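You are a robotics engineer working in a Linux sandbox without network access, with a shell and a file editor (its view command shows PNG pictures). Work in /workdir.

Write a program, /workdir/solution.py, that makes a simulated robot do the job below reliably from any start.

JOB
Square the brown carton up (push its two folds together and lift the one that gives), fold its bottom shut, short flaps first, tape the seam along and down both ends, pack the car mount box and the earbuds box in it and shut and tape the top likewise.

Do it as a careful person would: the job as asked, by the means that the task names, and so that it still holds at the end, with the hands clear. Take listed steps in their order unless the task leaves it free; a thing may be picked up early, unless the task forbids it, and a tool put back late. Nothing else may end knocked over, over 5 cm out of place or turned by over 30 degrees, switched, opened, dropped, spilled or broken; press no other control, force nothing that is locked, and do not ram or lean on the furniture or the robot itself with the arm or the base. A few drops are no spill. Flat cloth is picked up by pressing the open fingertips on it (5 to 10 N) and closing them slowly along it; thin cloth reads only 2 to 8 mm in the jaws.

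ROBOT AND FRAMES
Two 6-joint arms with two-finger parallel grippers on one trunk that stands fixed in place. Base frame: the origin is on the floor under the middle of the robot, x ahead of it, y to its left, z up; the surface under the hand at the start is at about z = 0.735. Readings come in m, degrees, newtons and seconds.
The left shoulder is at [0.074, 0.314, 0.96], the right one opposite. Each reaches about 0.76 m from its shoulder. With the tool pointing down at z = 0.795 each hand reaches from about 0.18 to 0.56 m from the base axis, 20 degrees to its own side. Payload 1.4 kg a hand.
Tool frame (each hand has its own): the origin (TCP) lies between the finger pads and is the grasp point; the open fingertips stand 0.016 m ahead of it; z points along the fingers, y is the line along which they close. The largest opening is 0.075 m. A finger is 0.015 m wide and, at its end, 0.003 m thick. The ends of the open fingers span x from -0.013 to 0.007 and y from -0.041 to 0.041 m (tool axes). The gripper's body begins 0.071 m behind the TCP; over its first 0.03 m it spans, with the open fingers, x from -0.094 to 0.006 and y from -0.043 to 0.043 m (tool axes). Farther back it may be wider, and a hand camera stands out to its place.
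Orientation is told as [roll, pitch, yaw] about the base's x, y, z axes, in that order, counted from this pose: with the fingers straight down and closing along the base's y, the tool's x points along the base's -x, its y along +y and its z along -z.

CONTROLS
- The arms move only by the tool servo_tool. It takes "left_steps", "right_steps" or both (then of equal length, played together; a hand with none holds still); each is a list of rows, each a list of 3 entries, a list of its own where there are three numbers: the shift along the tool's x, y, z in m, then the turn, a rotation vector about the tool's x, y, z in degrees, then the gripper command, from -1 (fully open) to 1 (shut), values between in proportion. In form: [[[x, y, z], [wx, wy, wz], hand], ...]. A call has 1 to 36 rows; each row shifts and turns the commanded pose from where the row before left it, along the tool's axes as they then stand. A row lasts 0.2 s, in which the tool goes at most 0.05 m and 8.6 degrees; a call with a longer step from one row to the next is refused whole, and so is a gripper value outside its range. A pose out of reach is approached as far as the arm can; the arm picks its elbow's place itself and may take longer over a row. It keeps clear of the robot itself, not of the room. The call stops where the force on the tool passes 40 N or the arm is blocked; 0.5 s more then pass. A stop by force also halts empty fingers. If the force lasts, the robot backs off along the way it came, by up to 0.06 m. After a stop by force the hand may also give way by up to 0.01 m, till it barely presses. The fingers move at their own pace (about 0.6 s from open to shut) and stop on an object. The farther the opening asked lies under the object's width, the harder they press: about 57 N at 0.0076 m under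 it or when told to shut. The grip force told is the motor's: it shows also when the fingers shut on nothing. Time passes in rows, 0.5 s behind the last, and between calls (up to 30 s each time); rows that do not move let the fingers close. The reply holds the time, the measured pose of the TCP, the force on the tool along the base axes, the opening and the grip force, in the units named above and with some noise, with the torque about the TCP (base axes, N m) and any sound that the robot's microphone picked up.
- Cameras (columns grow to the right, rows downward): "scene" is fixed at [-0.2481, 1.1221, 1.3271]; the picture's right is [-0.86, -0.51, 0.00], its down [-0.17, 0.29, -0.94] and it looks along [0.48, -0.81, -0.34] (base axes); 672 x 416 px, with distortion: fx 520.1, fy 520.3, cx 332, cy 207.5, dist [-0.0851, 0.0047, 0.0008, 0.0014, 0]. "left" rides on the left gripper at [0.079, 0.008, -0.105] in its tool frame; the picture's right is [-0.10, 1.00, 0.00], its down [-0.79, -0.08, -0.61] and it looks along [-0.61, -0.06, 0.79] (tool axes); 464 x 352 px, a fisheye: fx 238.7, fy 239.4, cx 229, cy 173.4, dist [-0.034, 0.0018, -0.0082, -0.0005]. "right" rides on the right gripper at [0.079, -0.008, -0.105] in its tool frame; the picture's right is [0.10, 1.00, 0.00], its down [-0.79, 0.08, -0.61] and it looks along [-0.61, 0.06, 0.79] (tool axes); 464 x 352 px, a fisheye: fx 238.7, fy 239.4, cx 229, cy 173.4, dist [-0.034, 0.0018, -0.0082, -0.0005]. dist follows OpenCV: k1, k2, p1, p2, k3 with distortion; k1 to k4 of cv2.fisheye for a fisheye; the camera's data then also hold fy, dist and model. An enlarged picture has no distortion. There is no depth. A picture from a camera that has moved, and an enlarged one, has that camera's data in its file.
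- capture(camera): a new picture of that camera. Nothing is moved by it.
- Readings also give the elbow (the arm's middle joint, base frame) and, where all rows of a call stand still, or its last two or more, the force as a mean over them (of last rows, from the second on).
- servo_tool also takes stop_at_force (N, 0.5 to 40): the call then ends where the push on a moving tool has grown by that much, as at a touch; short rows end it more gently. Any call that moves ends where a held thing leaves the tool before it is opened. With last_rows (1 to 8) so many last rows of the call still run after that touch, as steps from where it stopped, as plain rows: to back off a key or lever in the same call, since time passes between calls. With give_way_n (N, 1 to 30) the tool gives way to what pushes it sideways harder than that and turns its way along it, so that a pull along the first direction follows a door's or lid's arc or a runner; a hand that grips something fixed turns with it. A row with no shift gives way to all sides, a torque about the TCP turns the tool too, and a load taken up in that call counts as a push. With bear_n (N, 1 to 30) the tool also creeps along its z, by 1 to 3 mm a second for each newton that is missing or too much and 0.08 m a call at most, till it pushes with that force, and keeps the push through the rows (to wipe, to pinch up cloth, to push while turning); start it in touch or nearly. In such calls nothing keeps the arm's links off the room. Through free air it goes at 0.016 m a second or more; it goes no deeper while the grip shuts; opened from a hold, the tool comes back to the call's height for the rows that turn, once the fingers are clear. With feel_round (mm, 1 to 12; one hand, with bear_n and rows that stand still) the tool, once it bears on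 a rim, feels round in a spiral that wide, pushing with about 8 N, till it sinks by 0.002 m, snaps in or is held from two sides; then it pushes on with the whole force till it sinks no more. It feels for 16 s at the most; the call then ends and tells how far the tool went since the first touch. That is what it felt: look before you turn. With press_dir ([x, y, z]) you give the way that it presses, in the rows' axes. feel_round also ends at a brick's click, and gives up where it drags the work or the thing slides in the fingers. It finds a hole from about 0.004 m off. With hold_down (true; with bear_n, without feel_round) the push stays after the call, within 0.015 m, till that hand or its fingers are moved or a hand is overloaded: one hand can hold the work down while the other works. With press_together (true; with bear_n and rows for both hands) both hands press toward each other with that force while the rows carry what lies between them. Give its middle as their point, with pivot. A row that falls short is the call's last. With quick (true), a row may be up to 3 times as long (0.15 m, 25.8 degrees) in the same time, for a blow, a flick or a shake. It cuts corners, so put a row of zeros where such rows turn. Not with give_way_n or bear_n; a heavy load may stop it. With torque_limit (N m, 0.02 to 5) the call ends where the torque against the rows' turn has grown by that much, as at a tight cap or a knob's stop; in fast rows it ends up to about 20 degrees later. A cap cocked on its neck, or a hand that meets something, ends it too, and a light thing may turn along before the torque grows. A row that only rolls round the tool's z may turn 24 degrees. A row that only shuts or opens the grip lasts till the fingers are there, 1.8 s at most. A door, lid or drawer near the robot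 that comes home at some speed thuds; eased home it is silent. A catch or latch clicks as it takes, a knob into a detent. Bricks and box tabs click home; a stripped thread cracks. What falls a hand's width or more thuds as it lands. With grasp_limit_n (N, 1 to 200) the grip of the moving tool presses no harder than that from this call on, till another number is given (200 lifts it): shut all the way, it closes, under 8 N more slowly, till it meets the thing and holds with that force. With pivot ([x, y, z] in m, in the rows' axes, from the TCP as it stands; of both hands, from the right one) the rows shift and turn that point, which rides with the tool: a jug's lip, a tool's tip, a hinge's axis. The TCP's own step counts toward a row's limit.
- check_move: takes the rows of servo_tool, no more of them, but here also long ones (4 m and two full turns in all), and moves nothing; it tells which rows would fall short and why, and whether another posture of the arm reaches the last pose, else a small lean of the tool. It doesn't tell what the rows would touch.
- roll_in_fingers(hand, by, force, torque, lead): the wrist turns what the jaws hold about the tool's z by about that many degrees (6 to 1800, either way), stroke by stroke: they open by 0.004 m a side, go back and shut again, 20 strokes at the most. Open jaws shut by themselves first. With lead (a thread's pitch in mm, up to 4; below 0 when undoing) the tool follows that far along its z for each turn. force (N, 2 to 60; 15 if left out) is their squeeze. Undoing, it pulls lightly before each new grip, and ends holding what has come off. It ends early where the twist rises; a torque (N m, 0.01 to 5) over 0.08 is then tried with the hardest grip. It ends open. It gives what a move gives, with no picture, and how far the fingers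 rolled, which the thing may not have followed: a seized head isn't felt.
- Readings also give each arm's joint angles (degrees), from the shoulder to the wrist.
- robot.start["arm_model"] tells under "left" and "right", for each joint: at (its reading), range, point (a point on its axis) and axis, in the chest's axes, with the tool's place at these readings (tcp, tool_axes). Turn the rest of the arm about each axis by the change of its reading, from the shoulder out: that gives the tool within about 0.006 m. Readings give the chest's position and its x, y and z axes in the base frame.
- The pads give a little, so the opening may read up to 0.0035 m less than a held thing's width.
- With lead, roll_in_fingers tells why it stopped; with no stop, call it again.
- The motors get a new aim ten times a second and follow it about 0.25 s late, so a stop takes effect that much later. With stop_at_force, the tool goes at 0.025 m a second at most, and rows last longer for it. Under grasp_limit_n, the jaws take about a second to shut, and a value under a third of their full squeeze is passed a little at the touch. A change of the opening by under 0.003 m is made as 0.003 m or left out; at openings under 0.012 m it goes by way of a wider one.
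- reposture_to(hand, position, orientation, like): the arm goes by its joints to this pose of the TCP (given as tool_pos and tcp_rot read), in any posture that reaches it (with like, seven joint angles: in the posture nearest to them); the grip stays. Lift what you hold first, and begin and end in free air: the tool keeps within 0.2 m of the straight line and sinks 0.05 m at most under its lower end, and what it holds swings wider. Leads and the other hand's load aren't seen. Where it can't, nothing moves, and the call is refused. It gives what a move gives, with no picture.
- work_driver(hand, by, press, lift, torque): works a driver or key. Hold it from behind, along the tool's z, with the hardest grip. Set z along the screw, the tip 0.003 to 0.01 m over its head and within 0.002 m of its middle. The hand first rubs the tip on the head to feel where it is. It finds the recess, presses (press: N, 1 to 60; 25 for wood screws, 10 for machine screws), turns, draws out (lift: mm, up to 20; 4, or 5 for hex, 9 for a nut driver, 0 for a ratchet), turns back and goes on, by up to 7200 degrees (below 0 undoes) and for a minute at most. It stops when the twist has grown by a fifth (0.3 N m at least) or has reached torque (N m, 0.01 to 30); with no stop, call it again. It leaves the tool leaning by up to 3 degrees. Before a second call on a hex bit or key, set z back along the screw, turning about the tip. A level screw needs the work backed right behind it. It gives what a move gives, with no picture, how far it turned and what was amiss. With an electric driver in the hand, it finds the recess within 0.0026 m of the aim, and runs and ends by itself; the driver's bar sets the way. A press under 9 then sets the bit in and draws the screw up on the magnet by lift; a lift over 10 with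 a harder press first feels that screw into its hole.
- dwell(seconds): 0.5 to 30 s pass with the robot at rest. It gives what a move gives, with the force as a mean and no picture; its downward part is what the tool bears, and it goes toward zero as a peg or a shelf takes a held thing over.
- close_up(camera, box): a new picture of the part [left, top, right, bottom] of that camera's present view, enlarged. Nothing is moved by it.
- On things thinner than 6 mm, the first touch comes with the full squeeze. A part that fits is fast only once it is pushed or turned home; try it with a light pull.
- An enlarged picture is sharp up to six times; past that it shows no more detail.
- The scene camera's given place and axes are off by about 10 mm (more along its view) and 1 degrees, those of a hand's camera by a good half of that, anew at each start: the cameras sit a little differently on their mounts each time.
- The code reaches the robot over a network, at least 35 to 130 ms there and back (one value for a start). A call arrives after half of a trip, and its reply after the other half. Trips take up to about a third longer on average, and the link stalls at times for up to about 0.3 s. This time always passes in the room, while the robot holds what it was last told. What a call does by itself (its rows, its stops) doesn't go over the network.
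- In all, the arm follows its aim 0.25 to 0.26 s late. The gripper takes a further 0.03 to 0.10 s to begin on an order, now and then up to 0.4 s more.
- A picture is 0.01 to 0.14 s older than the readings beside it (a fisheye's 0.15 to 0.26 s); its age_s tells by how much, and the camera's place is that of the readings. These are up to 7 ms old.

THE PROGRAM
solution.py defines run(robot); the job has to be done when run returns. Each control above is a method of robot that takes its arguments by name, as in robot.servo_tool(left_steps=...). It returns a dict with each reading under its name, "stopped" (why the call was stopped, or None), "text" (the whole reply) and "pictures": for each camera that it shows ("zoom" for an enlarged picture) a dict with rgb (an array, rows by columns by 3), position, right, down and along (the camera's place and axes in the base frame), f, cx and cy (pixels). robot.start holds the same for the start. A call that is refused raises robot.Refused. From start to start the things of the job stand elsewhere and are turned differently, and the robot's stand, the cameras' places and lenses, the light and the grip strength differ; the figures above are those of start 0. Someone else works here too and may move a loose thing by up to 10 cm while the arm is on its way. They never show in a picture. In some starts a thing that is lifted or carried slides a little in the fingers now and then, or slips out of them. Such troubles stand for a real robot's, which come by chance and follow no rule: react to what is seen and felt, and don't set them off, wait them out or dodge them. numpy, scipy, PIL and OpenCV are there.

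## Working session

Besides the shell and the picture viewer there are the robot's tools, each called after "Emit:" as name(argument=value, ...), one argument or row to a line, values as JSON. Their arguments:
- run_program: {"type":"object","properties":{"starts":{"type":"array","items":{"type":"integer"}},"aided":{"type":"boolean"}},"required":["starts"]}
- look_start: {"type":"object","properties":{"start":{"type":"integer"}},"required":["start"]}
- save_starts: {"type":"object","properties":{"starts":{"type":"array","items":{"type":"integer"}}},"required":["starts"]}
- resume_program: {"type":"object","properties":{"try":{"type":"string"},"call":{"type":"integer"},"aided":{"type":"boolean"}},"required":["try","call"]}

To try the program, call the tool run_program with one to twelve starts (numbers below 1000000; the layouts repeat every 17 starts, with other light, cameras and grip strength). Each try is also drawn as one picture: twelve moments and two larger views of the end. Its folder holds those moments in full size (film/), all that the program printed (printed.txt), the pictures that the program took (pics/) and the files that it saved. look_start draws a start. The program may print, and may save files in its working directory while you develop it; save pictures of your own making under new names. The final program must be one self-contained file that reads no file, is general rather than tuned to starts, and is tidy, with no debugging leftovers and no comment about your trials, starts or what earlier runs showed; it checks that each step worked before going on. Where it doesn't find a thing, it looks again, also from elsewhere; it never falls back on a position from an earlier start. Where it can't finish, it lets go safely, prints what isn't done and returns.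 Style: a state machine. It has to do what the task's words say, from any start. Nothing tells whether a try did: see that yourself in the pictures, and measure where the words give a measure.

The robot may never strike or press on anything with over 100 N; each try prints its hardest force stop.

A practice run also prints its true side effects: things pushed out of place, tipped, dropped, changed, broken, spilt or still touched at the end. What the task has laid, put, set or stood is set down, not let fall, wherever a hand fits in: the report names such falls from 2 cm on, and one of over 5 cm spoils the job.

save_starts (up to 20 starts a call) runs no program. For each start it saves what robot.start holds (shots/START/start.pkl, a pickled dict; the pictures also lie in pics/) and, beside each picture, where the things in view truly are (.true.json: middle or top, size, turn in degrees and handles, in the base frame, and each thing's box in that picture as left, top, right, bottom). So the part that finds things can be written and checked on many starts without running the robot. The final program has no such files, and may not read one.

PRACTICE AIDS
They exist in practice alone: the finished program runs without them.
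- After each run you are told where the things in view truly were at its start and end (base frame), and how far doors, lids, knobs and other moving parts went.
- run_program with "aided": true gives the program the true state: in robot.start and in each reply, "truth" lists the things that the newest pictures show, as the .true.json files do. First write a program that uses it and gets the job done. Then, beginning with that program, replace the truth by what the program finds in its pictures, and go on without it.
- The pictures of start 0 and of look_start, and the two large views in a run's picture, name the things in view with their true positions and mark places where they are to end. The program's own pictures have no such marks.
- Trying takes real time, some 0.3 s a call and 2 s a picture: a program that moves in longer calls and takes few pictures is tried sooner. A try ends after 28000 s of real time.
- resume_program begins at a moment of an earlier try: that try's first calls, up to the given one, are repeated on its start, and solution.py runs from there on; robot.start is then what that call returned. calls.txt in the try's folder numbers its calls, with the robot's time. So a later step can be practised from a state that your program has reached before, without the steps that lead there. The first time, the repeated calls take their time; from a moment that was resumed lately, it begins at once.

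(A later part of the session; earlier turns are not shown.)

```bash
cd /workdir && sed -n 1,340p p/40_job.py
```

```text
# ---------------------------------------------------------------- the job

REST = (0, 5, 100, 70, 90, 0)
SURVEY = (((0, 5, 100, 70, 90, 0), (12, 15, 95, 39, 66, -70)),
          ((-15, -5, 141, 24, 53, -23), (37, -1, 106, 53, 109, 30)),
          ((2, 18, 93, 53, 44, -29), (7, -7, 141, 15, 52, -26)),
          ((14, 39, 50, 71, 45, 58), (-3, -7, 127, 62, 55, -91)),
          ((26, -5, 131, 22, 74, 22), (-10, 35, 89, 69, 49, 17)),
          ((35, -12, 123, 43, 61, -47), (0, 5, 100, 70, 90, 0)))
CAMERA = vec(.079, 0, -.105)
GUN = 'tape gun'
GUN_REST = vec(.39, -.44, 55)       # here the right hand can take the gun either way round
ROLLER, ROLLER_RADIUS = vec(.2235, -.034, 0), .012
# For packing: how far behind its middle a box is gripped, the hand's pitch, and the box's offset in the carton.
PACKING = {'car mount box': (.03, 6, -.008), 'earbuds box': (.02, 0, -.01)}

# The pose of a held thing's own axes in the tool's.
Held = namedtuple('Held', 'name at axes')


class Job:
    """The state machine. Each state does one step, checks it, and names the state to come."""

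    def __init__(self, robot):
        self.body = Body(robot)
        self.eyes = Eyes(self.body)
        self.left, self.right = self.arms = self.body.arms
        self.board = self.bench = self.carton = self.gun_home = None
        self.places = {}        # (x, y, yaw) of the boxes and the gun
        self.held = {arm: None for arm in self.arms}
        self.packed, self.ends_taped = [], 0

    # ------------------------------------------------------------ looking

    def viewpoint(self, arm, target, azimuth):
        """The pose with the camera on the target that looks most nearly this way and is easy to reach."""
        views = []
        for swing, steep, distance in itertools.product((0, 15, -15, -30), (48, 40, 56, 32), (.38, .33, .44)):
            way = heading(-arm.side * (azimuth + swing)) * cos(steep) - UP * sin(steep)
            views.append(Goal(target - way * distance, rpy(0, steep - 72, atan2(way[1], way[0])), OPEN, at=CAMERA))
            if arm.ease(views[-1]) > 8 and views[-1].p[1] * arm.side > .15:
                return views[-1]
        return arm.posture(REST, OPEN)

    def find_carton(self, *stances, arms=None):
        """Looks for the carton as it was last known, or as one of the stances given."""
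        stances, arms = stances or [self.carton], arms or self.arms
        target = stances[0].centre + UP * .02
        best = 0, None
        for azimuth in (60, 80, 40):
            self.body.fly({arm: self.viewpoint(arm, target, azimuth) for arm in arms})
            self.views = [self.eyes.take(arm) for arm in arms]
            best = max(best, self.match(stances), key=lambda found: found[0])
            if best[0] > .55:
                self.carton = best[1]
                return self.carton
        raise Trouble('the carton is not seen as it should stand')

    def match(self, stances):
        """The share of the edges shown for the stance that suits the last views best, and that stance."""
        found = []
        for stance in stances:
            x, quality = self.eyes.locate(self.views, lambda *x: Carton(*x, *stance[4:]).blocks(), stance[:4],
                                          [.01 if stance.shear < 5 else 8], (.12, .12, 40))
            found.append((quality, Carton(*x, *stance[4:])))
            if quality > .8:
                break
        return max(found, key=lambda match: match[0])

    def floor(self, points):
        """The height of the board or the table under each point; nan off the table."""
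        x, y, _ = ((np.atleast_2d(points) - vec(*self.board[:2], 0)) @ turn(UP * self.board[2])).T
        table = np.where((abs(x - .15) < .41) & (abs(y) < .58), BOARD_TOP - .006, np.nan)
        return np.where((abs(x) < .23) & (abs(y) < .49), BOARD_TOP, table)

    def origin(self, name, place):
        """The middle of a box's foot, or of the gun's handle."""
        floor = np.nan_to_num(self.floor(vec(*place[:2], 0))[0], nan=BOARD_TOP)
        return vec(*place[:2], BOARD_TOP + .029 if name == GUN else floor)

    def spot(self, name, views, guess, spans):
        """The place of a box or the gun in these views, or None."""
        height = self.origin(name, guess)[2]

        def build(x, y, yaw, z):
            return gun_blocks(vec(x, y, z), turn(UP * yaw)) if name == GUN else box_blocks(name, x, y, yaw, z)

        place, quality = self.eyes.locate(views, build, (*guess, height), [.008], spans)
        return vec(*place[:2], wrap(place[2])) if quality > .45 else None

    def search(self, arm, name):
        """Looks for a box or the gun all over this arm's side of the table."""
        views = []
        for q in (REST, (-35, 0, 110, 55, 90, 0), (35, 0, 110, 55, 90, 0), (0, -15, 130, 25, 90, 0)):
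            self.body.fly({arm: arm.posture(q, OPEN)})
            views.append(self.eyes.take(arm))
            place = self.spot(name, views, (.42, .3 * arm.side, 0), (.26, .4, 175))
            if place is not None:
                return place
        raise Trouble(f'the {name} is not found')

    # ------------------------------------------------------------ picking and placing

    def pick(self, arm, name, holds, width, force):
        """Takes a thing by the easiest of holds(place), looking at it again as the hand comes down."""
        heights = [.11, .055]
        for _ in range(8):
            if self.places.get(name) is None:
                self.places[name] = self.search(arm, name)
            place = self.places[name]
            hold = max(holds(place), key=lambda goal: arm.ease(goal, backed(goal, .11)))
            if not heights:
                break
            self.body.move({arm: backed(hold, heights[0])}, .25, by_joints=len(heights) > 1)
            seen = self.places[name] = self.spot(name, [self.eyes.take(arm)], place, (.12, .12, 40))
            if seen is not None and norm((seen - place)[:2]) < .018 and abs(wrap(seen[2] - place[2])) < 12:
                heights.pop(0)
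            elif len(heights) < 2:
                heights = [.11, .055]
                self.body.move({arm: backed(hold, .11)})
        else:
            raise Trouble(f'the {name} does not stay where it is seen')
        self.body.move({arm: backed(hold, .025)}, .1)
        self.body.settle(arm)
        self.body.move({arm: hold}, .06)
        self.body.grip(arm, SHUT, 6, grasp_limit_n=force)
        if abs(arm.opening - width) > .007:
            self.body.grip(arm, OPEN, grasp_limit_n=200)
            self.body.move({arm: backed(hold, .11)})
            raise Trouble(f'the {name} was missed')
        p, R = arm.pose(ZERO)
        way = heading(place[2])
        axes = frame(UP - R[:, 1] * R[2, 1], x=way - R[:, 1] * (R[:, 1] @ way))
        self.held[arm] = Held(name, R.T @ (self.origin(name, place) - p) * vec(1, 0, 1), R.T @ axes)
        self.weigh(arm)

    def weigh(self, arm):
        held = self.held[arm]
        weight, centre = {GUN: (4.1, vec(.12, .01, 0)), 'car mount box': (1.5, ZERO),
                          'earbuds box': (.6, ZERO)}[held.name] if held else (0, ZERO)
        arm.weight, arm.weight_at = weight, held.at + held.axes @ centre if held else ZERO

    def carried(self, arm, p, axes, push=ZERO, at=ZERO):
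        """The goal that brings the point `at` of the held thing to p, and its axes to `axes`."""
        held = self.held[arm]
        return Goal(p, axes @ held.axes.T, SHUT, push, held.at + held.axes @ at)

    def resting(self, arm, place):
        return self.carried(arm, self.origin(self.held[arm].name, place), turn(UP * place[2]))

    def let_go(self, arm, goal):
        """Lowers what is held the last bit, till it stands, and opens the hand."""
        self.body.move({arm: raised(goal, .02)}, .1)
        self.body.settle(arm)
        self.body.move({arm: goal}, .04)
        self.held[arm] = None
        self.weigh(arm)
        self.body.move({arm: goal._replace(push=-UP * 1.5)}, .04)
        self.body.grip(arm, OPEN, grasp_limit_n=200)

    def put(self, arm, place):
        name, goal = self.held[arm].name, self.resting(arm, place)
        self.body.move({arm: backed(goal, .07)}, .15)
        self.let_go(arm, goal)
        self.places[name] = np.array(place)
        self.body.move({arm: backed(goal, .11)._replace(grip=OPEN)})

    def shift(self, arm, place):
        """Moves what was just picked to another place on the table."""
        p, R = arm.pose()
        self.body.move({arm: [Goal(p + UP * .02, R), backed(Goal(p + UP * .02, R), .06)]})
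        self.put(arm, place)

    def box_holds(self, name, place, back, pitch):
        p = self.origin(name, place) + UP * (BOXES[name][1][2] - .016)
        return [Goal(p - heading(yaw) * back, rpy(0, pitch, yaw), OPEN) for yaw in (place[2], place[2] + 180)]

    def gun_holds(self, place, nose, leans):
        """Grips of the handle with the gun's nose toward the tool's x (1) or away from it (-1)."""
        axes = turn(UP * place[2])
        p = self.origin(GUN, place) + axes @ vec(.03, 0, 0)
        return [Goal(p, axes @ np.diag([nose, -nose, -1]) @ turn(Y * lean * nose), OPEN, at=ZERO) for lean in leans]

    def pick_gun(self, nose, leans):
        self.pick(self.right, GUN, lambda place: self.gun_holds(place, nose, leans), .023, 200)

    def rest(self, *arms):
        self.body.fly({arm: arm.posture(REST) for arm in arms})

    # ------------------------------------------------------------ states: making room

    def survey(self):
        views = []
        for pair in SURVEY:
            self.body.fly({arm: arm.posture(q, OPEN) for arm, q in zip(self.arms, pair)})
            views += [self.eyes.take(arm) for arm in self.arms]
        flat, self.board, quality = self.eyes.calibrate(views)
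        if quality < .5:
            raise Trouble('the flat carton and the board are not seen clearly')
        self.carton = Carton(*flat, 2.0, False, UNFOLDED, UNFOLDED)
        self.right.wall = self.board[1] - .6
        self.bench = vec(.435, np.clip(self.board[1], -.135, -.085) + .11, 0)
        for name in BOXES:
            self.places[name] = self.spot(name, views[0::2], (.42, .17, 0), (.25, .3, 175))
        self.places[GUN] = self.spot(GUN, views[1::2], (.38, -.56, 10), (.2, .27, 60))
        return 'make_room'

    def outline(self, name, place, margin):
        corners = grid(ZERO, np.r_[BOXES[name][1][:2] / 2 + margin, 0], np.r_[BOXES[name][1][:2] / 2 + margin, 1])
        return moved(corners, np.array([place]))[0]

    def in_the_way(self, name, place, margin=0):
        x, y, _ = (self.outline(name, place, margin) - self.bench).T
        return ((abs(x) < .16) & (y < .2)).any()

    def box_ease(self, name, place, back, pitch):
        return max(self.left.ease(hold, backed(hold, .11)) for hold in self.box_holds(name, place, back, pitch))

    def packable(self, name, place):
        return self.box_ease(name, place, *PACKING[name][:2])

    def parking_place(self, name):
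        """The nearest level, free place out of the way from which a box can be packed, and the hand's
        pitch for taking it there."""
        now = self.places[name]
        pitches = {pitch: self.box_ease(name, now, 0, pitch) for pitch in (15, 0, -12, -24, -36)}
        wanted = min(8, max(pitches.values()))
        for place in sorted(grid((.4, .27, 15), (.2, .21, 75), (.02, .01, 30)), key=lambda place: norm((place - now)[:2])):
            if (np.ptp(self.floor(self.outline(name, place, .008))) == 0 and not self.in_the_way(name, place, .01)
                    and all(norm((place - self.places[other])[:2]) > .125 for other in BOXES if other != name)
                    and self.packable(name, place) > 8):
                ease, pitch = max((min(ease, self.box_ease(name, place, 0, pitch)), pitch) for pitch, ease in pitches.items())
                if ease >= wanted:
                    return place, pitch
        raise Trouble(f'there is no room for the {name}')

    def make_room(self):
        """Moves the boxes aside where they would be hit, or could not be taken as packing needs."""
        arm = self.left
        for name in BOXES:
            if self.places[name] is None:
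                self.places[name] = self.search(arm, name)
        for name in BOXES:
            if self.in_the_way(name, self.places[name]) or self.packable(name, self.places[name]) < 4:
                place, pitch = self.parking_place(name)
                self.pick(arm, name, lambda place: self.box_holds(name, place, 0, pitch), .054, 30)
                self.shift(arm, max((place, place + (0, 0, 180)), key=lambda way: arm.ease(self.resting(arm, way))))
        return 'place_flat'

    def slide(self, step, handle, height):
        """Two fingertips press on the carton, `handle` to either side of its middle, and slide it
        by a step (x, y, yaw)."""
        carton = self.carton
        middle = level(carton.centre) + UP * height

        def spot(arm, share):
            return middle + vec(*step[:2], 0) * share + turn(UP * step[2] * share) @ handle * arm.side

        def finger(arm, share, force=0, drag=0):
            ahead = unit(spot(arm, share + .01) - spot(arm, share))
            return arm.pointing(spot(arm, share), push=ahead * drag - UP * force)

        self.body.fly({arm: raised(finger(arm, 0), .06) for arm in self.arms})
        self.body.move({arm: [finger(arm, 0), finger(arm, 0, 5)] for arm in self.arms}, .1)
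        self.body.move({arm: [finger(arm, share, 5, 2) for share in np.linspace(0, 1, 7)] for arm in self.arms}, .07)
        self.body.insist([{arm: finger(arm, 1, 5, 2) for arm in self.arms}], .04)
        self.body.move({arm: [finger(arm, 1, force) for force in (5, 3.5, 2, 1, 0)] + [raised(finger(arm, 1), .06)]
                        for arm in self.arms})
        self.carton = Carton(*(step + carton[:3]), *carton[3:])

    def place_flat(self):
        """Slides the flat carton to where both hands reach it well."""
        for _ in range(7):
            flat = self.find_carton()
            step = vec(self.bench[0], self.bench[1] - .11, -90) - flat[:3]
            if (abs(step) < (.018, .02, 7)).all():
                return 'square'
            if abs(step[2]) > 20:       # its corners swing wide, and must stay clear of what is behind the board
                step[0] = min(step[0], self.board[0] + .025 - flat.x)
            step *= min(1, 45 / (abs(step[2]) + 1), .15 / norm(step[:2]))
            way = heading(90 - step[2] / 2)
            self.slide(step, way / max(abs(way @ flat.left) / .165, abs(way @ flat.away) / .1, 1 / .145), BOARD_TOP + .012)
        raise Trouble('the flat carton does not slide into place')

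    # ------------------------------------------------------------ states: squaring up

    def square(self):
        """Pushes the two folds together and lifts the right one, then pushes the right wall upright."""
        flat, left, right = self.carton, self.left, self.right
        u, yaw = flat.left, flat.yaw + 90

        def finger(arm, p, push=ZERO, lean=28):
            return Goal(p, rpy(-lean * arm.side, 0, yaw), SHUT, push)

        beside = {arm: level(flat.centre + u * arm.side * .205) + UP * BOARD_TOP for arm in self.arms}
        self.body.fly({arm: finger(arm, p + UP * .08) for arm, p in beside.items()})
        self.body.move({arm: finger(arm, p + UP * .018) for arm, p in beside.items()})
        self.body.move({arm: finger(arm, p - UP * .002, -UP * 3) for arm, p in beside.items()}, .03)
        start = right.pose()[0] + UP * .003
        self.body.move({right: [finger(right, start), finger(right, start + u * .035, u * 2)]}, .04)
        stop = left.pose()[0]
        span = norm(stop - right.pose()[0])
        for force in np.arange(6, 33, 2.5):
            tilt = np.interp(force, (6, 11, 32), (3, 9, 14))
            way = u * cos(tilt) - UP * sin(tilt)
            self.body.move({left: finger(left, stop, -u * force * .8 - UP * 2),
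                            right: finger(right, stop - way * span, way * force)}, .04)
            if norm(left.pose()[0] - right.pose()[0]) < span - .018:
                break
        else:
            raise Trouble('the carton does not open')
        stop = left.pose()[0]
        hinge = level(stop - u * .227) + UP * (BOARD_TOP + .002)

        def wall(angle, force=0, off=.002):
            out = UP * -cos(angle) - u * sin(angle)
            return Goal(hinge + .13 * (UP * sin(angle) - u * cos(angle)) + out * off, rpy(30, -5, yaw), SHUT, -out * force)

        self.body.move({left: [finger(left, stop, -UP * 3 - u, lean) for lean in (35, 47, 58)],
                        right: [wall(angle, 2.5) for angle in (85, 102, 120)]}, .075)
        self.body.wait(10)
        self.body.move({right: [wall(100), wall(80, off=.03)]}, .1)
        self.body.move({left: Goal(stop + u * .08 + UP * .14, rpy(-40, -10, yaw)),
                        right: raised(wall(75, off=.03), .11)})
        x, y, _ = hinge + u * .112
        self.carton = flat._replace(x=x, y=y, shear=75)
        return 'ease_creases'

    def ease_creases(self):
        """Leans the walls far over for a while, so that they spring back to square."""
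        carton = self.find_carton(*[self.carton._replace(shear=shear) for shear in (80, 65, 50)])
        u, arm = carton.left, self.right
        floor = carton.centre - WIDTH / 2 * (UP * sin(carton.shear) - u * cos(carton.shear))

        def finger(angle, force, lift=0):
            p = floor - u * (.03 + WIDTH * cos(angle)) + UP * (WIDTH * sin(angle) + CARD + lift)
            return Goal(p, rpy(15, -12, carton.yaw + 90), SHUT, -UP * force)
```

```bash
cd /workdir && sed -n 341,670p p/40_job.py
```

```text
        self.body.fly({self.left: self.left.posture(REST), arm: finger(carton.shear, 0, .05)})
        self.body.move({arm: [finger(carton.shear, 0), finger(carton.shear, 4), finger(100, 4.5),
                              finger(117, 4.5), finger(137, 6)]}, .06)
        self.body.wait(15)
        self.body.move({arm: [finger(115, 1.5), finger(100, 0), finger(90, 0, .015)]}, .04)
        self.body.move({arm: finger(90, 0, .07)})
        x, y, _ = floor
        carton = self.find_carton(*[carton._replace(x=x, y=y, shear=shear) for shear in (90, 75, 55)])
        if carton.shear < 85:
            raise Trouble('the carton does not stay square')
        return 'tip_up'

    def tip_up(self):
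        """Pinches the upper flap on the robot's side and stands the carton on its other end."""
        carton, arm = self.carton, self.right
        shut, foot = carton.near == FOLDED, self.bench[0] - .09
        depth, hang, aside = (HEIGHT / 2 + CARD, 60, .005) if shut else (HEIGHT / 2 + FLAP, 50, self.bench[1] - .035)

        def pinch(tilt, edge, bend, lift, grip, swing=40):
            """`edge` is where the lower edge of the other end stands."""
            axes = turn(UP * (carton.yaw + 90) * (1 - tilt / 90)) @ turn(Y * tilt)
            centre = vec(edge, carton.y if tilt < 46 else aside, BOARD_TOP + lift) + turn(Y * tilt) @ vec(-depth, 0, .078)
            way, normal = axes @ vec(-cos(bend), 0, -sin(bend)), axes @ vec(-sin(bend), 0, cos(bend))
            return Goal(centre + axes @ vec(-.051, 0, .0765) + way * .048,
                        frame(-way * cos(swing) + axes[:, 1] * sin(swing), y=-normal), grip, at=ZERO)

        edge = carton.x + depth
        hold = pinch(0, edge, -22, -.004, OPEN, 30)
        behind = hold._replace(p=hold.p - hold.R[:, 2] * .06)
        self.body.fly({self.left: self.left.posture(REST), arm: raised(behind, .05)})
        self.body.move({arm: raised(behind, -.02)})
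        self.body.move({arm: [raised(hold, -.012), hold]}, .075)
        self.body.grip(arm, SHUT, 5)
        self.body.move({arm: [pinch(20, edge - .025, -18, -.005, SHUT), pinch(45, foot + .08, -15, .004, SHUT),
                              pinch(hang, foot, -15, .006, SHUT), pinch(hang, foot, -15, -.018, SHUT),
                              pinch(72, foot, -5, -.016, SHUT)]}, .07)
        self.body.grip(arm, .45, 3)
        upright = pinch(92, foot, 12, -.005, .45)
        self.body.move({arm: [pinch(82, foot, 5, -.005, .45), upright]}, .05)
        self.body.move({arm: upright._replace(p=upright.p - upright.R[:, 2] * .08 + UP * .01)})
        standing = Carton(self.bench[0], aside + .025, -90, 94, True, UNFOLDED, carton.near)
        if not self.find_carton(standing, carton).standing:
            raise Trouble('the carton did not come to stand')
        return 'pack' if shut else 'fold_short_flaps'

    # ------------------------------------------------------------ states: shutting an opening

    def fold_short_flaps(self):
        """Presses them far down into the carton, so that they spring back to level."""
        carton = self.carton

        def hinge(arm):
            return carton.left * arm.side * .112 - UP * .004, carton.left * arm.side

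        def finger(arm, fold, moment=0, off=.006):
            p, normal = carton.on_flap(*hinge(arm), fold, .055, off)
            inward = np.interp(fold, (0, 60, 110, 145), (35, 30, 20, 16))
            return Goal(p, carton.leaning(arm, inward, np.interp(fold, (0, 110), (15, 10))), SHUT, -normal * moment / .055)

        def folds():
            return [carton.fold_at(*hinge(arm), arm.pose()[0]) for arm in self.arms]

        self.body.fly({arm: raised(finger(arm, 0, off=.035), .06) for arm in self.arms})
        self.body.move({arm: finger(arm, 0, off=.035) for arm in self.arms})
        self.body.move({arm: [finger(arm, 0)] + [finger(arm, fold, .35) for fold in (20, 45, 70, 90)]
                        for arm in self.arms}, .06)
        if min(folds()) > 60:
            self.body.move({arm: [finger(arm, fold, .35) for fold in (110, 128, 143)] for arm in self.arms}, .06)
            self.body.wait(10)
        deepest = min(folds())
        self.body.move({arm: [finger(arm, fold, off=off) for fold, off in ((135, .006), (110, .01), (85, .02), (60, .04))
                              if fold < deepest] + [raised(finger(arm, 0, off=.02), .06)] for arm in self.arms}, .12)
        if deepest < 135:
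            self.find_carton(*[carton._replace(near=(0, fold, 0, fold)) for fold in (0, 30, 60)])
            raise Trouble('the short flaps do not go down')
        self.find_carton(carton._replace(near=SHORT_IN, shear=92))
        return 'fold_long_flaps'

    def fold_long_flaps(self):
        """The right hand draws the far flap down while the left one braces the carton, and then
        holds the carton by that flap while the left one pushes the near flap down."""
        carton, left, right = self.carton, self.left, self.right

        def hinge(arm):
            return -carton.away * arm.side * .0765, -carton.away * arm.side

        def finger(arm, fold, force=0, off=.005):
            p, normal = carton.on_flap(*hinge(arm), fold, np.interp(fold, (0, 40, 90), (.059, .064, .06)), off)
            forward = np.interp(fold, (0, 90), (22, 4) if arm is right else (-10, 0))
            return Goal(p + carton.left * arm.side * .022, carton.leaning(arm, 45, forward), SHUT, -normal * force)

        def brace(push, off=.004):
            p = carton.on_flap(*hinge(left), 0, -.008, off)[0]
            return Goal(p - carton.left * .03, carton.leaning(left, 38, 32), SHUT, -level(push))

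        def anchor(push):
            return Goal(pinned, carton.leaning(right, 36), SHUT, -UP * 8.5 - level(push) * .75)

        def fold(arm, other, hold):
            def stage(*flap):
                return {arm: finger(arm, *flap), other: hold(finger(arm, *flap).push)}

            self.body.move(stage(0, 1), .06)
            self.body.insist([stage(angle, 6) for angle in (18, 36, 54)], .05)
            self.body.move(in_turn(stage(72, 7), stage(90, 9.5)), .05)
            miss = arm.pose()[0] - finger(arm, 90).p
            return miss[2] < .008 and norm(miss) < .025

        self.body.fly({left: raised(brace(ZERO, .045), .1), right: raised(finger(right, 0, off=.035), .04)})
        self.body.move({left: brace(ZERO, .025), right: finger(right, 0, off=.03)})
        self.body.settle(left, right)
        away = [brace(ZERO, .03), raised(brace(ZERO, .045), .1)]
        if fold(right, left, brace):
            pinned = right.pose()[0]
            self.body.move({left: [brace(ZERO, .03), finger(left, 0, off=.035)], right: anchor(ZERO)})
            if fold(left, right, anchor):
                self.body.wait(8)
            away = [finger(left, 70, off=.01), raised(finger(left, 50, off=.035), .05)]
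        self.body.move({left: away, right: [finger(right, 70, off=.01), raised(finger(right, 50, off=.035), .05)]}, .1)
        folds = itertools.product((53, 10), (97,), (53, 10), (97,))
        if self.find_carton(*[carton._replace(near=near) for near in folds]).near != SPRUNG:
            raise Trouble('the long flaps do not go down')
        return 'tape' if self.gun_home is not None else 'turn_gun'

    def turn_gun(self):
        """The gun can only be taken the wrong way round where it lies, so it is first laid down turned."""
        self.rest(self.right)
        self.pick_gun(-1, (10, 20, 30, 40))
        self.gun_home = self.places[GUN]
        self.shift(self.right, GUN_REST)
        self.rest(self.right)
        return 'tape'

    def holding(self, lift, force, opening):
        """The left hand's open fingers on the two long flaps."""
        carton = self.carton
        return Goal(carton.top + carton.left * .05 + UP * (.004 + lift), carton.leaning(self.left, 38), gap(opening),
                    -UP * force)

    def tape(self):
        """Runs a strip up the right end and along the seam, while the left hand holds the flaps down."""
        left, right = self.arms
        self.body.fly({left: backed(self.holding(.06, 0, .07), .04)})
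        self.body.move({left: [self.holding(.05, 0, .07), self.holding(.03, 0, .07), self.holding(.015, 6, .06),
                               self.holding(0, 15, .045)]}, .07)
        self.find_carton(self.carton._replace(near=FOLDED), arms=[right])
        self.rest(right)
        self.pick_gun(1, [25])
        self.body.move({right: raised(self.resting(right, self.places[GUN]), .1)})
        self.run_strip()
        self.lay_gun_down()
        self.ends_taped += 1
        self.find_carton()
        if self.ends_taped % 2:
            return 'spin'
        return 'return_gun' if self.packed else 'turn_over'

    def gun_upright(self, p, lean, push=ZERO):
        """The goal with the roller at p; the lean is the handle's, toward the left."""
        u = self.carton.left
        return self.carried(self.right, p, frame(cross(UP, u), x=-UP * cos(lean) - u * sin(lean)), push, ROLLER)

    def gun_aloft(self):
        return self.gun_upright(vec(.44, -.27, .93), -45)

    def run_strip(self):
        left, right = self.arms
        carton, r = self.carton, ROLLER_RADIUS
        corner = carton.top + UP * CARD / 2 - carton.left * HALF_LENGTH
        axes, fix = np.stack([carton.left, UP, carton.away], 1), vec(0, 0, 0)

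        def roll(along, up, lean, press=(0, 0), speed=.06, slack=.03):
            """One move of the roller, counted from the corner. What it is off by, where it does not
            press, is taken out in the next. Gives where it has got to."""
            aim, free = vec(along, up, 0), vec(*press, 0) == 0
            goal = self.gun_upright(corner + axes @ (aim + fix * free), lean, axes[:, :2] @ press)
            self.body.move({right: goal}, speed)
            reached = (right.pose(goal.at)[0] - corner) @ axes
            fix[:] = np.clip(fix + .6 * (aim - reached), -.025, .025) * free
            if norm(aim - reached) > slack:
                raise Trouble('the roller has left its way')
            return reached

        self.body.fly({right: self.gun_aloft()})
        roll(-.05, -.045, -42, speed=.15)
        roll(-.025, -.048, -42)
        self.body.sounds = ''
        for up in (-.048, -.03, -.012, .002):
            roll(-r, up, -42, (4.5, 0))
        if not any(roll(-.008, r + .004, -38, (1, 0))[1] > r - .002 for _ in range(4)):
            raise Trouble('the roller does not get over the edge')
        if not any(roll(.008, r + .002, -27)[0] > .004 for _ in range(4)):
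            raise Trouble('the roller does not get over the edge')
        roll(.016, r, -20, (0, -3))
        for along in (.04, .068, .095):
            roll(along, r, -15, (0, -6))
        self.body.move({left: [self.holding(0, 0, .045), self.holding(.06, 0, .045)]}, .1)
        self.body.fly({left: left.posture((-20, 5, 100, 70, 90, 0))})
        for along in (.13, .17, .2, .22):
            roll(along, r, -15, (0, -6.5))
        unrolled = 'rip' in self.body.sounds
        roll(.222, r, -20, (0, -1))
        for along, up, lean in ((.25, r, -30), (.275, .016, -38), (.3, .028, -46), (.325, .028, -48), (.345, .01, -52)):
            if unrolled and 'snap' not in self.body.sounds:
                roll(along, up, lean, (0, -1), slack=.08)
        self.body.move({right: [self.gun_upright(corner + axes @ (along, .08, 0), -35) for along in (.27, 0)]}, .2)
        self.body.move({right: self.gun_aloft()}, .2)

    def lay_gun_down(self):
        self.body.fly({self.right: raised(self.resting(self.right, GUN_REST), .1)})
        self.put(self.right, GUN_REST)
        self.rest(self.right)

    def spin(self):
        """Two fingertips at opposite corners turn the carton end for end, and keep it in the middle."""
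        for _ in range(7):
            carton = self.carton
            to_go, astray = 90 - carton.yaw, vec(self.bench[0], 0, 0) - level(carton.top)
            if abs(to_go) < 8 and (abs(astray) < (.03, .05, 1)).all():
                self.carton = carton._replace(yaw=carton.yaw - 180)
                return 'tape'
            angle = np.clip(to_go + 5 * np.sign(to_go), -98, 98) if abs(to_go) >= 8 else -50
            walls = [(heading(carton.yaw + 90 * k), *(HALF_LENGTH, HALF_WIDTH)[::1 - 2 * (k % 2)]) for k in range(4)]
            out, spot = max(((out, out * depth + cross(UP, out) * np.sign(angle) * (span - .034))
                             for out, depth, span in walls), key=lambda wall: turn(UP * angle / 2) @ unit(wall[1]) @ Y)
            middles = [carton.top]
            for share in np.linspace(0, 1, 9)[1:]:
                way = turn(UP * angle * share) @ out
                middles.append(middles[-1] + way * np.clip(way @ (carton.top + astray - middles[-1]), -.008, .008))

            def peg(arm, k, off=0):
                turned = turn(UP * angle * k / 8) * arm.side
                return arm.against(middles[k] + turned @ (spot + out * off), turned @ out)

            self.body.fly({arm: raised(peg(arm, 0, .02), .07) for arm in self.arms})
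            self.body.move({arm: peg(arm, 0, .02) for arm in self.arms})
            self.body.settle(*self.arms)
            self.body.move({arm: [peg(arm, k) for k in range(9)] for arm in self.arms}, .07)
            self.body.move({arm: [peg(arm, 8, .02), raised(peg(arm, 8, .02), .07)] for arm in self.arms})
            self.find_carton(Carton(*middles[-1][:2], carton.yaw + angle, *carton[3:]))
        raise Trouble('the carton does not turn round')

    # ------------------------------------------------------------ states: turning over and packing

    def turn_over(self):
        """Two fingertips on the end walls make an axle, on which the carton swings onto its side.
        They only hold there with the hands nearly level."""
        carton = self.carton
        lying = Carton(self.bench[0] + .025, .02, -90, 90, False, FOLDED, UNFOLDED)
        axle = carton.centre - carton.away * .046 + UP * .002

        def clamp(arm, slant, p, stance, force=7, off=.004):
            inward = -stance.left * arm.side
            axes = frame(inward * cos(slant) + stance.away * sin(slant) - UP * .2, x=stance.away - UP * .5)
            return Goal(p - inward * (HALF_LENGTH + off), axes, SHUT, inward * force)

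        def rolled(tilt, lift=0):
            return vec(lying.x - .127, lying.y, BOARD_TOP + lift) + turn(Y * tilt) @ vec(-.125, 0, .129), lying

        def go(*stages, speed=.04):
            self.body.move({arm: [clamp(arm, slants[arm], *stage) for stage in stages] for arm in self.arms}, speed)

        slants = {arm: max(range(14, 34, 3), key=lambda slant: arm.ease(
            clamp(arm, slant, axle, carton, 0, .025), clamp(arm, slant, *rolled(60)))) for arm in self.arms}
        self.body.fly({arm: clamp(arm, slants[arm], axle + UP * .1, carton, 0, .03) for arm in self.arms})
        go((axle, carton, 0, .025), speed=.15)
        self.body.settle(*self.arms)
        go((axle, carton, 0), (axle, carton), (axle + vec(.02, 0, .035), carton), (axle + vec(.025, 0, .06), carton))
        go(rolled(60, .01), rolled(70), rolled(80, -.002), rolled(90, -.005), (*rolled(90, -.005), 0))
        go((*rolled(90), 0, .025), (*rolled(90, .12), 0, .035), speed=.15)
        if self.find_carton(lying, carton).standing:
            raise Trouble('the carton did not tip over')
        return 'tip_up'

    def pack(self):
        """Sets the next box down across the middle of the carton, clear of the short flaps' swing."""
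        arm, name = self.left, list(BOXES)[len(self.packed)]
        back, pitch, offset = PACKING[name]
        carton = self.carton
        self.rest(*self.arms)
        self.pick(arm, name, lambda place: self.box_holds(name, place, back, pitch), .054, 30)
        floor = BOARD_TOP + CARD + sum(BOXES[other][1][2] for other in self.packed)
        way = carton.away * -np.sign(self.held[arm].axes[0, 0])

        def inside(foot, tilt):
            return self.carried(arm, level(carton.centre + carton.away * offset) + UP * foot,
                                turn(-carton.left * tilt) @ frame(UP, x=way))

        p, R = arm.pose()
        self.body.move({arm: Goal(p + UP * .1, R)})
        over = inside(.955, 14 + pitch)
        self.body.fly({arm: over._replace(p=vec(.36, .25, .955))})
        self.body.move({arm: over})
        self.body.settle(arm)
        self.body.move({arm: [inside(.88, 6 + pitch), inside(floor + .05, 2)]}, .1)
        self.let_go(arm, inside(floor, 0))
        self.body.move({arm: [goal._replace(grip=gap(.07)) for goal in (
            Goal(*self.above(carton, .86, 0)), Goal(*self.above(carton, .96, 14)))]})
        self.packed.append(name)
        self.find_carton()
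        return 'pack' if len(self.packed) < len(BOXES) else 'fold_short_flaps'

    @staticmethod
    def above(carton, height, tilt):
        return level(carton.centre - carton.away * .034) + UP * height, rpy(0, -tilt, carton.yaw + 90)

    def return_gun(self):
        self.rest(*self.arms)
        self.pick_gun(-1, [max((10, 20, 30, 40), key=lambda lean: min(
            self.right.ease(*self.gun_holds(place, -1, [lean])) for place in (self.gun_home, self.places[GUN])))])
        self.shift(self.right, self.gun_home)
        self.rest(self.right)
        return None

    # ------------------------------------------------------------ the machine

    def run(self, state='survey'):
        while state:
            state = getattr(self, state)()


def run(robot):
    Job(robot).run()
```

```bash
cd /workdir && cat p/20_see.py p/35_carton.py
```

```text
# ---------------------------------------------------------------- models of things

BOARD_TOP = .741
LENGTH, WIDTH, HEIGHT, FLAP, CARD = .22, .15, .101, .076, .0036
BOXES = {'car mount box': ('purple', vec(.105, .055, .048)),
         'earbuds box': ('yellow', vec(.075, .054, .032))}

# A thing is a list of blocks; `axes` holds a block's axes as columns, `half` its half sizes.
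Block = namedtuple('Block', 'centre axes half colour')

# Shares of red and of blue in each colour, in light in which the board is grey.
COLOURS = {'card': (.418, .243), 'purple': (.384, .358), 'yellow': (.477, .16), 'red': (.592, .188),
           'tape': (.505, .161), 'white': (.35, .315), 'board': (1 / 3, 1 / 3), 'table': (1 / 3, 1 / 3)}


def board_blocks(x, y, yaw):
    return [Block(vec(x, y, BOARD_TOP - .003), turn(UP * yaw), vec(.23, .49, .003), 'board')]


def carton_blocks(centre, axes, shear=90.0, near=(0, 0, 0, 0), far=(0, 0, 0, 0)):
    """Walls and flaps. The axes run along the long walls, from the far opening to the near one,
    and across; near and far are the flaps' folds at the two openings, a long flap first."""
    along, mouth, across = axes.T
    side = WIDTH * (along * cos(shear) + across * sin(shear))
    corners = [centre + along * LENGTH * a + side * b for a, b in ((-.5, -.5), (.5, -.5), (.5, .5), (-.5, .5))]
    openings = (mouth, near), (-mouth, far)
    blocks = [Block(centre + end * HEIGHT / 2, axes, vec(LENGTH / 2 + CARD, CARD / 2, WIDTH / 2 + CARD), 'card')
              for end, folds in openings if folds[0] == 90]     # shut flaps look like one lid
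    for k in range(4):
        a, b = corners[k], corners[(k + 1) % 4]
        run, half = unit(b - a), norm(b - a) / 2
        out = cross(mouth, run)
        middle = (a + b + out * CARD) / 2
        high, low = (HEIGHT / 2 - .004 * (k % 2 and folds[0] < 90) for _, folds in openings)
        blocks.append(Block(middle + mouth * (high - low) / 2, np.stack([run, mouth, out], 1),
                            vec(half, (high + low) / 2, CARD / 2), 'card'))
        for (end, folds), hinge in zip(openings, (high, low)):
            way = end * cos(folds[k]) - out * sin(folds[k])
            if folds[0] < 90:
                blocks.append(Block(middle + end * hinge + way * FLAP / 2, np.stack([run, way, cross(run, way)], 1),
                                    vec(half - .003, FLAP / 2, CARD / 2), 'card'))
    return blocks


def flat_blocks(x, y, yaw):
    return carton_blocks(vec(x, y, BOARD_TOP + .0062), turn(UP * yaw), 2.0)


def box_blocks(name, x, y, yaw, foot=BOARD_TOP):
    """A box and the pale band at one end of its top."""
    (colour, size), axes = BOXES[name], turn(UP * yaw)
    return [Block(vec(x, y, foot + size[2] / 2), axes, size / 2, colour),
            Block(vec(x, y, foot + size[2]) + axes[:, 0] * size[0] * .438, axes, size * (.063, .502, .004), 'white')]


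def disc_blocks(centre, axes, radius, half, colour):
    size = vec(radius * .99, radius * .265, half)
    return [Block(centre, axes @ turn(UP * angle), size, colour) for angle in range(0, 180, 30)]


def gun_blocks(handle, axes):
    """The axes run from the handle to the nose, toward the roll, and up when the gun lies."""
    roll = handle + axes @ vec(.1205, .024, 0)
    return ([Block(handle, axes, half, 'red') for half in vec((.063, .0115, .011), (.063, .008, .0145))]
            + disc_blocks(roll, axes, .0525, .024, 'tape') + disc_blocks(roll + axes[:, 2] * .024, axes, .037, .001, 'red'))


def stacked(blocks):
    return [np.array(part) for part in list(zip(*blocks))[:3]]


def first_hit(blocks, eye, rays):
    """For each ray the block that it meets first (-1: none), that block's face and the distance."""
    centres, axes, halves = stacked(blocks)
    start = np.einsum('bi,bij->bj', eye - centres, axes)
    ways = np.einsum('ni,bij->nbj', rays, axes) + 1e-12
    one, two = (-halves - start) / ways, (halves - start) / ways
    entries = np.minimum(one, two)
    entry = entries.max(2)
    entry[(entry > np.maximum(one, two).min(2)) | (entry < 0)] = np.inf
    rows, block = np.arange(len(rays)), entry.argmin(1)
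    face, depth = entries[rows, block].argmax(1), entry[rows, block]
    return np.where(np.isfinite(depth), block, -1), axes[block, :, face], depth


def edge_points(blocks, spacing):
    """Points on the blocks' edges: the block, the place in its half sizes and the edge's axis."""
    owners, places, runs = [], [], []
    for index, block in enumerate(blocks):
        for axis in range(3):
            count = int(2 * block.half[axis] / (spacing * (2 if block.colour == 'board' else 1)))
            for signs in itertools.product((-1, 1), repeat=2) if count > 1 else ():
                place = np.tile(np.insert(vec(*signs), axis, 0), (count, 1))
                place[:, axis] = (np.arange(count) + .5) / count * 2 - 1
                places.append(place)
                owners += [index] * count
                runs += [axis] * count
    return np.array(owners), np.concatenate(places), np.array(runs)


def placed(blocks, owners, places):
    centres, axes, halves = stacked(blocks)
    return centres[owners] + np.einsum('nij,nj->ni', axes[owners], places * halves[owners])


# ---------------------------------------------------------------- pictures

class View:
    """A fisheye picture and its camera: `eye`, `axes` (right, down, along) and the lens's `zoom`."""

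    def __init__(self, picture):
        self.lens = picture
        self.eye, self.zoom = np.array(picture['position']), 1.0
        self.axes = frame(picture['along'], x=np.array(picture['right']))
        self.rgb = cv2.GaussianBlur(picture['rgb'].astype(np.float32), (0, 0), .7) + 4
        self.uncover()
        self.balance(np.ones(3))

    def uncover(self):
        rows, columns = np.indices(self.rgb.shape[:2])
        self.hidden = np.uint8(np.hypot(columns - self.lens['cx'], rows - self.lens['cy']) > self.lens['f'])

    def balance(self, grey):
        rgb = self.rgb / (grey / grey.mean()).astype(np.float32)
        total = rgb.sum(2)
        self.features = np.dstack([rgb[..., 0] / total, rgb[..., 2] / total, np.log(total)])

    def project(self, points, pose=None):
        eye, axes, zoom = pose or (self.eye, self.axes, self.zoom)
        x, y, z = ((np.atleast_2d(points) - eye) @ axes).T
        radius = np.hypot(x, y) + 1e-12
        angle = np.minimum(np.arctan2(radius, z), 1.3)
        scale = zoom * angle * np.polyval([*self.lens['dist'][::-1], 1], angle ** 2) / radius
        return np.stack([self.lens['cx'] + self.lens['f'] * x * scale,
                         self.lens['cy'] + self.lens['fy'] * y * scale], 1)

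    def hide(self, points, margin=4):
        """Marks the outline of a part of the robot as not to be trusted."""
        points = points[(points - self.eye) @ self.axes[:, 2] > .01]
        if len(points) > 2:
            hull = cv2.convexHull(self.project(points).round().astype(np.int32))
            cv2.fillConvexPoly(self.hidden, hull, 1)
            cv2.polylines(self.hidden, [hull], True, 1, 2 * margin)

    def sample(self, pixels):
        """The features at these pixels, and whether they can be trusted."""
        x, y = np.float32(pixels[..., 0]), np.float32(pixels[..., 1])
        hidden = cv2.remap(self.hidden, x, y, cv2.INTER_NEAREST, borderValue=1)
        return cv2.remap(self.features, x, y, cv2.INTER_LINEAR, borderMode=cv2.BORDER_REPLICATE), hidden == 0

    def look_at(self, points):
        """As sample, for an array of rows of points in space."""
        flat = points.reshape(-1, 3)
        pixels = np.where(((flat - self.eye) @ self.axes[:, 2])[:, None] > 0, self.project(flat), -9)
        return self.sample(pixels.reshape(*points.shape[:2], 2))

    def edges(self, blocks, reach, spacing=.008, inner=True):
        """Looks up to `reach` pixels across each visible edge of the blocks for it in the picture."""
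        owners, places, runs = edge_points(blocks, spacing)
        points = placed(blocks, owners, places)
        rays = points - self.eye
        depth = np.linalg.norm(rays, axis=1)
        aside = np.cross(rays, stacked(blocks)[1][owners, :, runs])
        aside *= (.8 * depth / self.lens['f'] / (np.linalg.norm(aside, axis=1) + 1e-9))[:, None]
        a, face_a, depth_a = first_hit(blocks, self.eye, rays - aside)
        b, face_b, depth_b = first_hit(blocks, self.eye, rays + aside)
        names = np.array([block.colour for block in blocks] + ['table'])
        tints = np.array([COLOURS[name] for name in names])
        change = tints[b] - tints[a]
        contrast = np.linalg.norm(change, axis=1)
        rim = (names[a] == 'board') * 1.0 * (b < 0) - (names[b] == 'board') * 1.0 * (a < 0)
        crease = inner & (names[a] == 'card') & (names[b] == 'card') & (abs((face_a * face_b).sum(1)) < .8)
        own = ((a == owners) & (abs(depth_a - 1) < .03)) | ((b == owners) & (abs(depth_b - 1) < .03))
        front = np.minimum(depth_a, depth_b) > .97
        keep = own & front & ((contrast > .03) | (rim != 0) | crease) & (rays @ self.axes[:, 2] > .25 * depth)
        if not keep.any():
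            return None
        dark = (names[a] == 'purple') * 1.0 - (names[b] == 'purple')
        weights = np.c_[change * ((1 - .6 * abs(dark)) / (contrast ** 2 + 1e-9))[:, None],
                        rim / .4 + crease / .5 + dark][keep]
        points, runs = points[keep], stacked(blocks)[1][owners, :, runs][keep]
        pixels = self.project(points)
        normals = (self.project(points + runs * 1e-3) - pixels) @ [[0, 1], [-1, 0]]
        normals *= np.sign(((self.project(points + aside[keep]) - pixels) * normals).sum(1))[:, None]
        normals /= np.linalg.norm(normals, axis=1)[:, None] + 1e-12
        steps = np.arange(-reach - 2, reach + 3)
        features, trusted = self.sample(pixels[:, None] + normals[:, None] * steps[:, None])
        profile = np.einsum('nsk,nk->ns', features, weights)
        rise = profile[:, 3:] + profile[:, 2:-1] - profile[:, 1:-2] - profile[:, :-3]
        rise = np.where(crease[keep, None], abs(rise), rise) / 1.4
        rise *= trusted[:, 3:] & trusted[:, :-3]
        middle = steps[1:-2] + .5
        best = (np.minimum(rise, 1 + rise / 20) * (1 - .4 * (middle / (reach + 1)) ** 2))[:, 1:-1].argmax(1) + 1
        rows = np.arange(len(best))
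        low, top, high = rise[rows, best - 1], rise[rows, best], rise[rows, best + 1]
        shift = middle[best] + np.clip((high - low) / (2 * np.maximum(2 * top - low - high, 1e-6)), -1, 1)
        seen = trusted[:, reach + 2]
        return Edges(owners[keep][seen], places[keep][seen], normals[seen],
                     (pixels + normals * shift[:, None])[seen], np.clip(top * 2.5 - .4, 0, 1)[seen], shift[seen])


Edges = namedtuple('Edges', 'owners places normals found strength shift')


def linear(function, x, units):
    """A function's value at x, and its slopes per unit of each number."""
    value = function(x)
    return value, np.array([function(x + step) - value for step in np.diag(units / 100)]).T * 100


def fit(views, build, poses, guess, spread, reaches, start=None, extra=lambda x: [], **options):
    """The numbers x for which the blocks build(x), seen from poses(x), lie best on the views' edges.
    `spread` tells how far off each number of the guess may be; extra(x) are other misses, in their
    own spreads. Also gives the last edges found."""
    guess, spread = np.array(guess, float), np.array(spread, float)
    x = np.array(guess if start is None else start)
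    for reach in reaches:
        blocks, found = build(x), []
        for view, pose in zip(views, poses(x)):
            view.eye, view.axes, view.zoom = pose
            found.append(view.edges(blocks, reach, **options))

        def misses(x):
            blocks = build(x)
            return np.concatenate([[]] + [
                ((view.project(placed(blocks, e.owners, e.places), pose) - e.found) * e.normals).sum(1)
                for view, pose, e in zip(views, poses(x), found) if e])

        def doubts(x):
            return np.r_[(x - guess) / spread, extra(x)]

        strength = np.concatenate([[]] + [e.strength for e in found if e])
        (miss, slopes), (doubt, leanings) = linear(misses, x, spread), linear(doubts, x, spread)
        step = np.zeros(len(x))
        for scale in np.geomspace(max(reach / 1.5, .8), max(reach / 8, .6), 6):
            weight = strength / (1 + ((miss + slopes @ step) / scale) ** 2) ** 2 / max(reach, 3) ** 2
            step = -np.linalg.solve(slopes.T * weight @ slopes + leanings.T @ leanings,
                                    slopes.T * weight @ miss + leanings.T @ doubt)
        x += step * spread
    return x, found


def likeness(features, colours):
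    """How near the features are to these colours; the strong red may be paled by a glint."""
    tint, wanted = features[..., :2] - 1 / 3, np.array(colours) - 1 / 3
    full = np.linalg.norm(wanted, axis=-1) + 1e-9
    share = np.clip((tint * wanted).sum(-1) / full ** 2, np.where(full > .27, .4, 1), 1)
    return np.exp(-((tint - share[..., None] * wanted) ** 2).sum(-1) / np.clip(.7 * full, .03, .045) ** 2)


def moved(points, places):
    """The points for each of the places (x, y, yaw) of the thing that they belong to."""
    x, y, z = points.T
    c, s = cos(places[:, 2:]), sin(places[:, 2:])
    return np.stack([places[:, :1] + c * x - s * y, places[:, 1:2] + s * x + c * y, z + 0 * c], -1)


def grid(middle, spans, steps):
    axes = [m + np.arange(-span, span + step / 2, step) for m, span, step in zip(middle, spans, steps)]
    return np.stack(np.meshgrid(*axes), -1).reshape(-1, len(axes))


def coloured(views, blocks, places):
    """How well the pictures show the blocks' colours with the thing at each of these places."""
    owners, spots, _ = edge_points(blocks, max(block.half.max() for block in blocks) / 3)
    points, tints = placed(blocks, owners, spots * .85), np.array([COLOURS[block.colour] for block in blocks])
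    bare = (tints[first_hit(blocks, UP * 9, points - UP * 9)[0]] == tints[owners]).all(1)
    chosen = np.nonzero(bare)[0][np.linspace(0, bare.sum() - 1, 70).astype(int)]
    points, colours, scores = points[chosen], tints[owners[chosen]], []
    for some in np.array_split(places, len(places) // 5000 + 1):
        seen = [view.look_at(moved(points, some)) for view in views]
        scores.append(sum(((likeness(features, colours) - .3) * trusted).mean(1) for features, trusted in seen))
    return np.concatenate(scores) / len(views) / .7


def support(found, slack=2.5):
    """The share of the edges in view that the pictures show where they should be, and the weight
    of that evidence."""
    shown = np.concatenate([[]] + [(e.strength > .3) & (abs(e.shift) < slack) for e in found if e])
    return shown.sum() / (len(shown) + 8), (shown - .4).sum()




# ---------------------------------------------------------------- what is known of the carton

UNFOLDED, SHORT_IN, SPRUNG, FOLDED = (0, 0, 0, 0), (0, 97, 0, 97), (53, 97, 53, 97), (90, 97, 90, 97)
HALF_LENGTH, HALF_WIDTH = LENGTH / 2 + CARD, WIDTH / 2 + CARD


class Carton(namedtuple('Carton', 'x y yaw shear standing near far')):
    """Its yaw is that of the long walls, toward the right. The near opening faces up when the
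    carton stands, and away from the robot when it lies; near and far hold their flaps' folds."""

    @property
    def centre(self):
        if self.standing:
            return vec(self.x, self.y, BOARD_TOP + HEIGHT / 2 + (FLAP if self.far == UNFOLDED else CARD))
        return vec(self.x, self.y, BOARD_TOP + CARD + WIDTH / 2 * sin(self.shear))

    @property
    def top(self):
        """The middle of the standing carton's upper opening."""
        return self.centre + UP * HEIGHT / 2

    @property
    def left(self):
        return -heading(self.yaw)

    @property
    def away(self):
        return cross(self.left, UP)

    def blocks(self):
        axes = turn(UP * self.yaw) @ turn(X * 90 * self.standing)
        return carton_blocks(self.centre, axes, self.shear, self.near, self.far)

    def leaning(self, arm, inward, forward=0):
        """Axes for a hand that leans in over its end of the carton, its camera outside."""
        out = self.left * arm.side
        return turn(-self.left * forward) @ frame(-out * sin(inward) - UP * cos(inward), x=out)

    def on_flap(self, hinge, out, fold, radius, off):
        """A point `off` outside a flap at the upper opening, and the flap's outward normal."""
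        normal = out * cos(fold) + UP * sin(fold)
        return self.top + hinge + radius * (UP * cos(fold) - out * sin(fold)) + off * normal, normal

    def fold_at(self, hinge, out, point):
        """The fold of a flap that passes through this point."""
        way = point - self.top - hinge
        return wrap(atan2(-way @ out, way[2]) - 60) + 60
```

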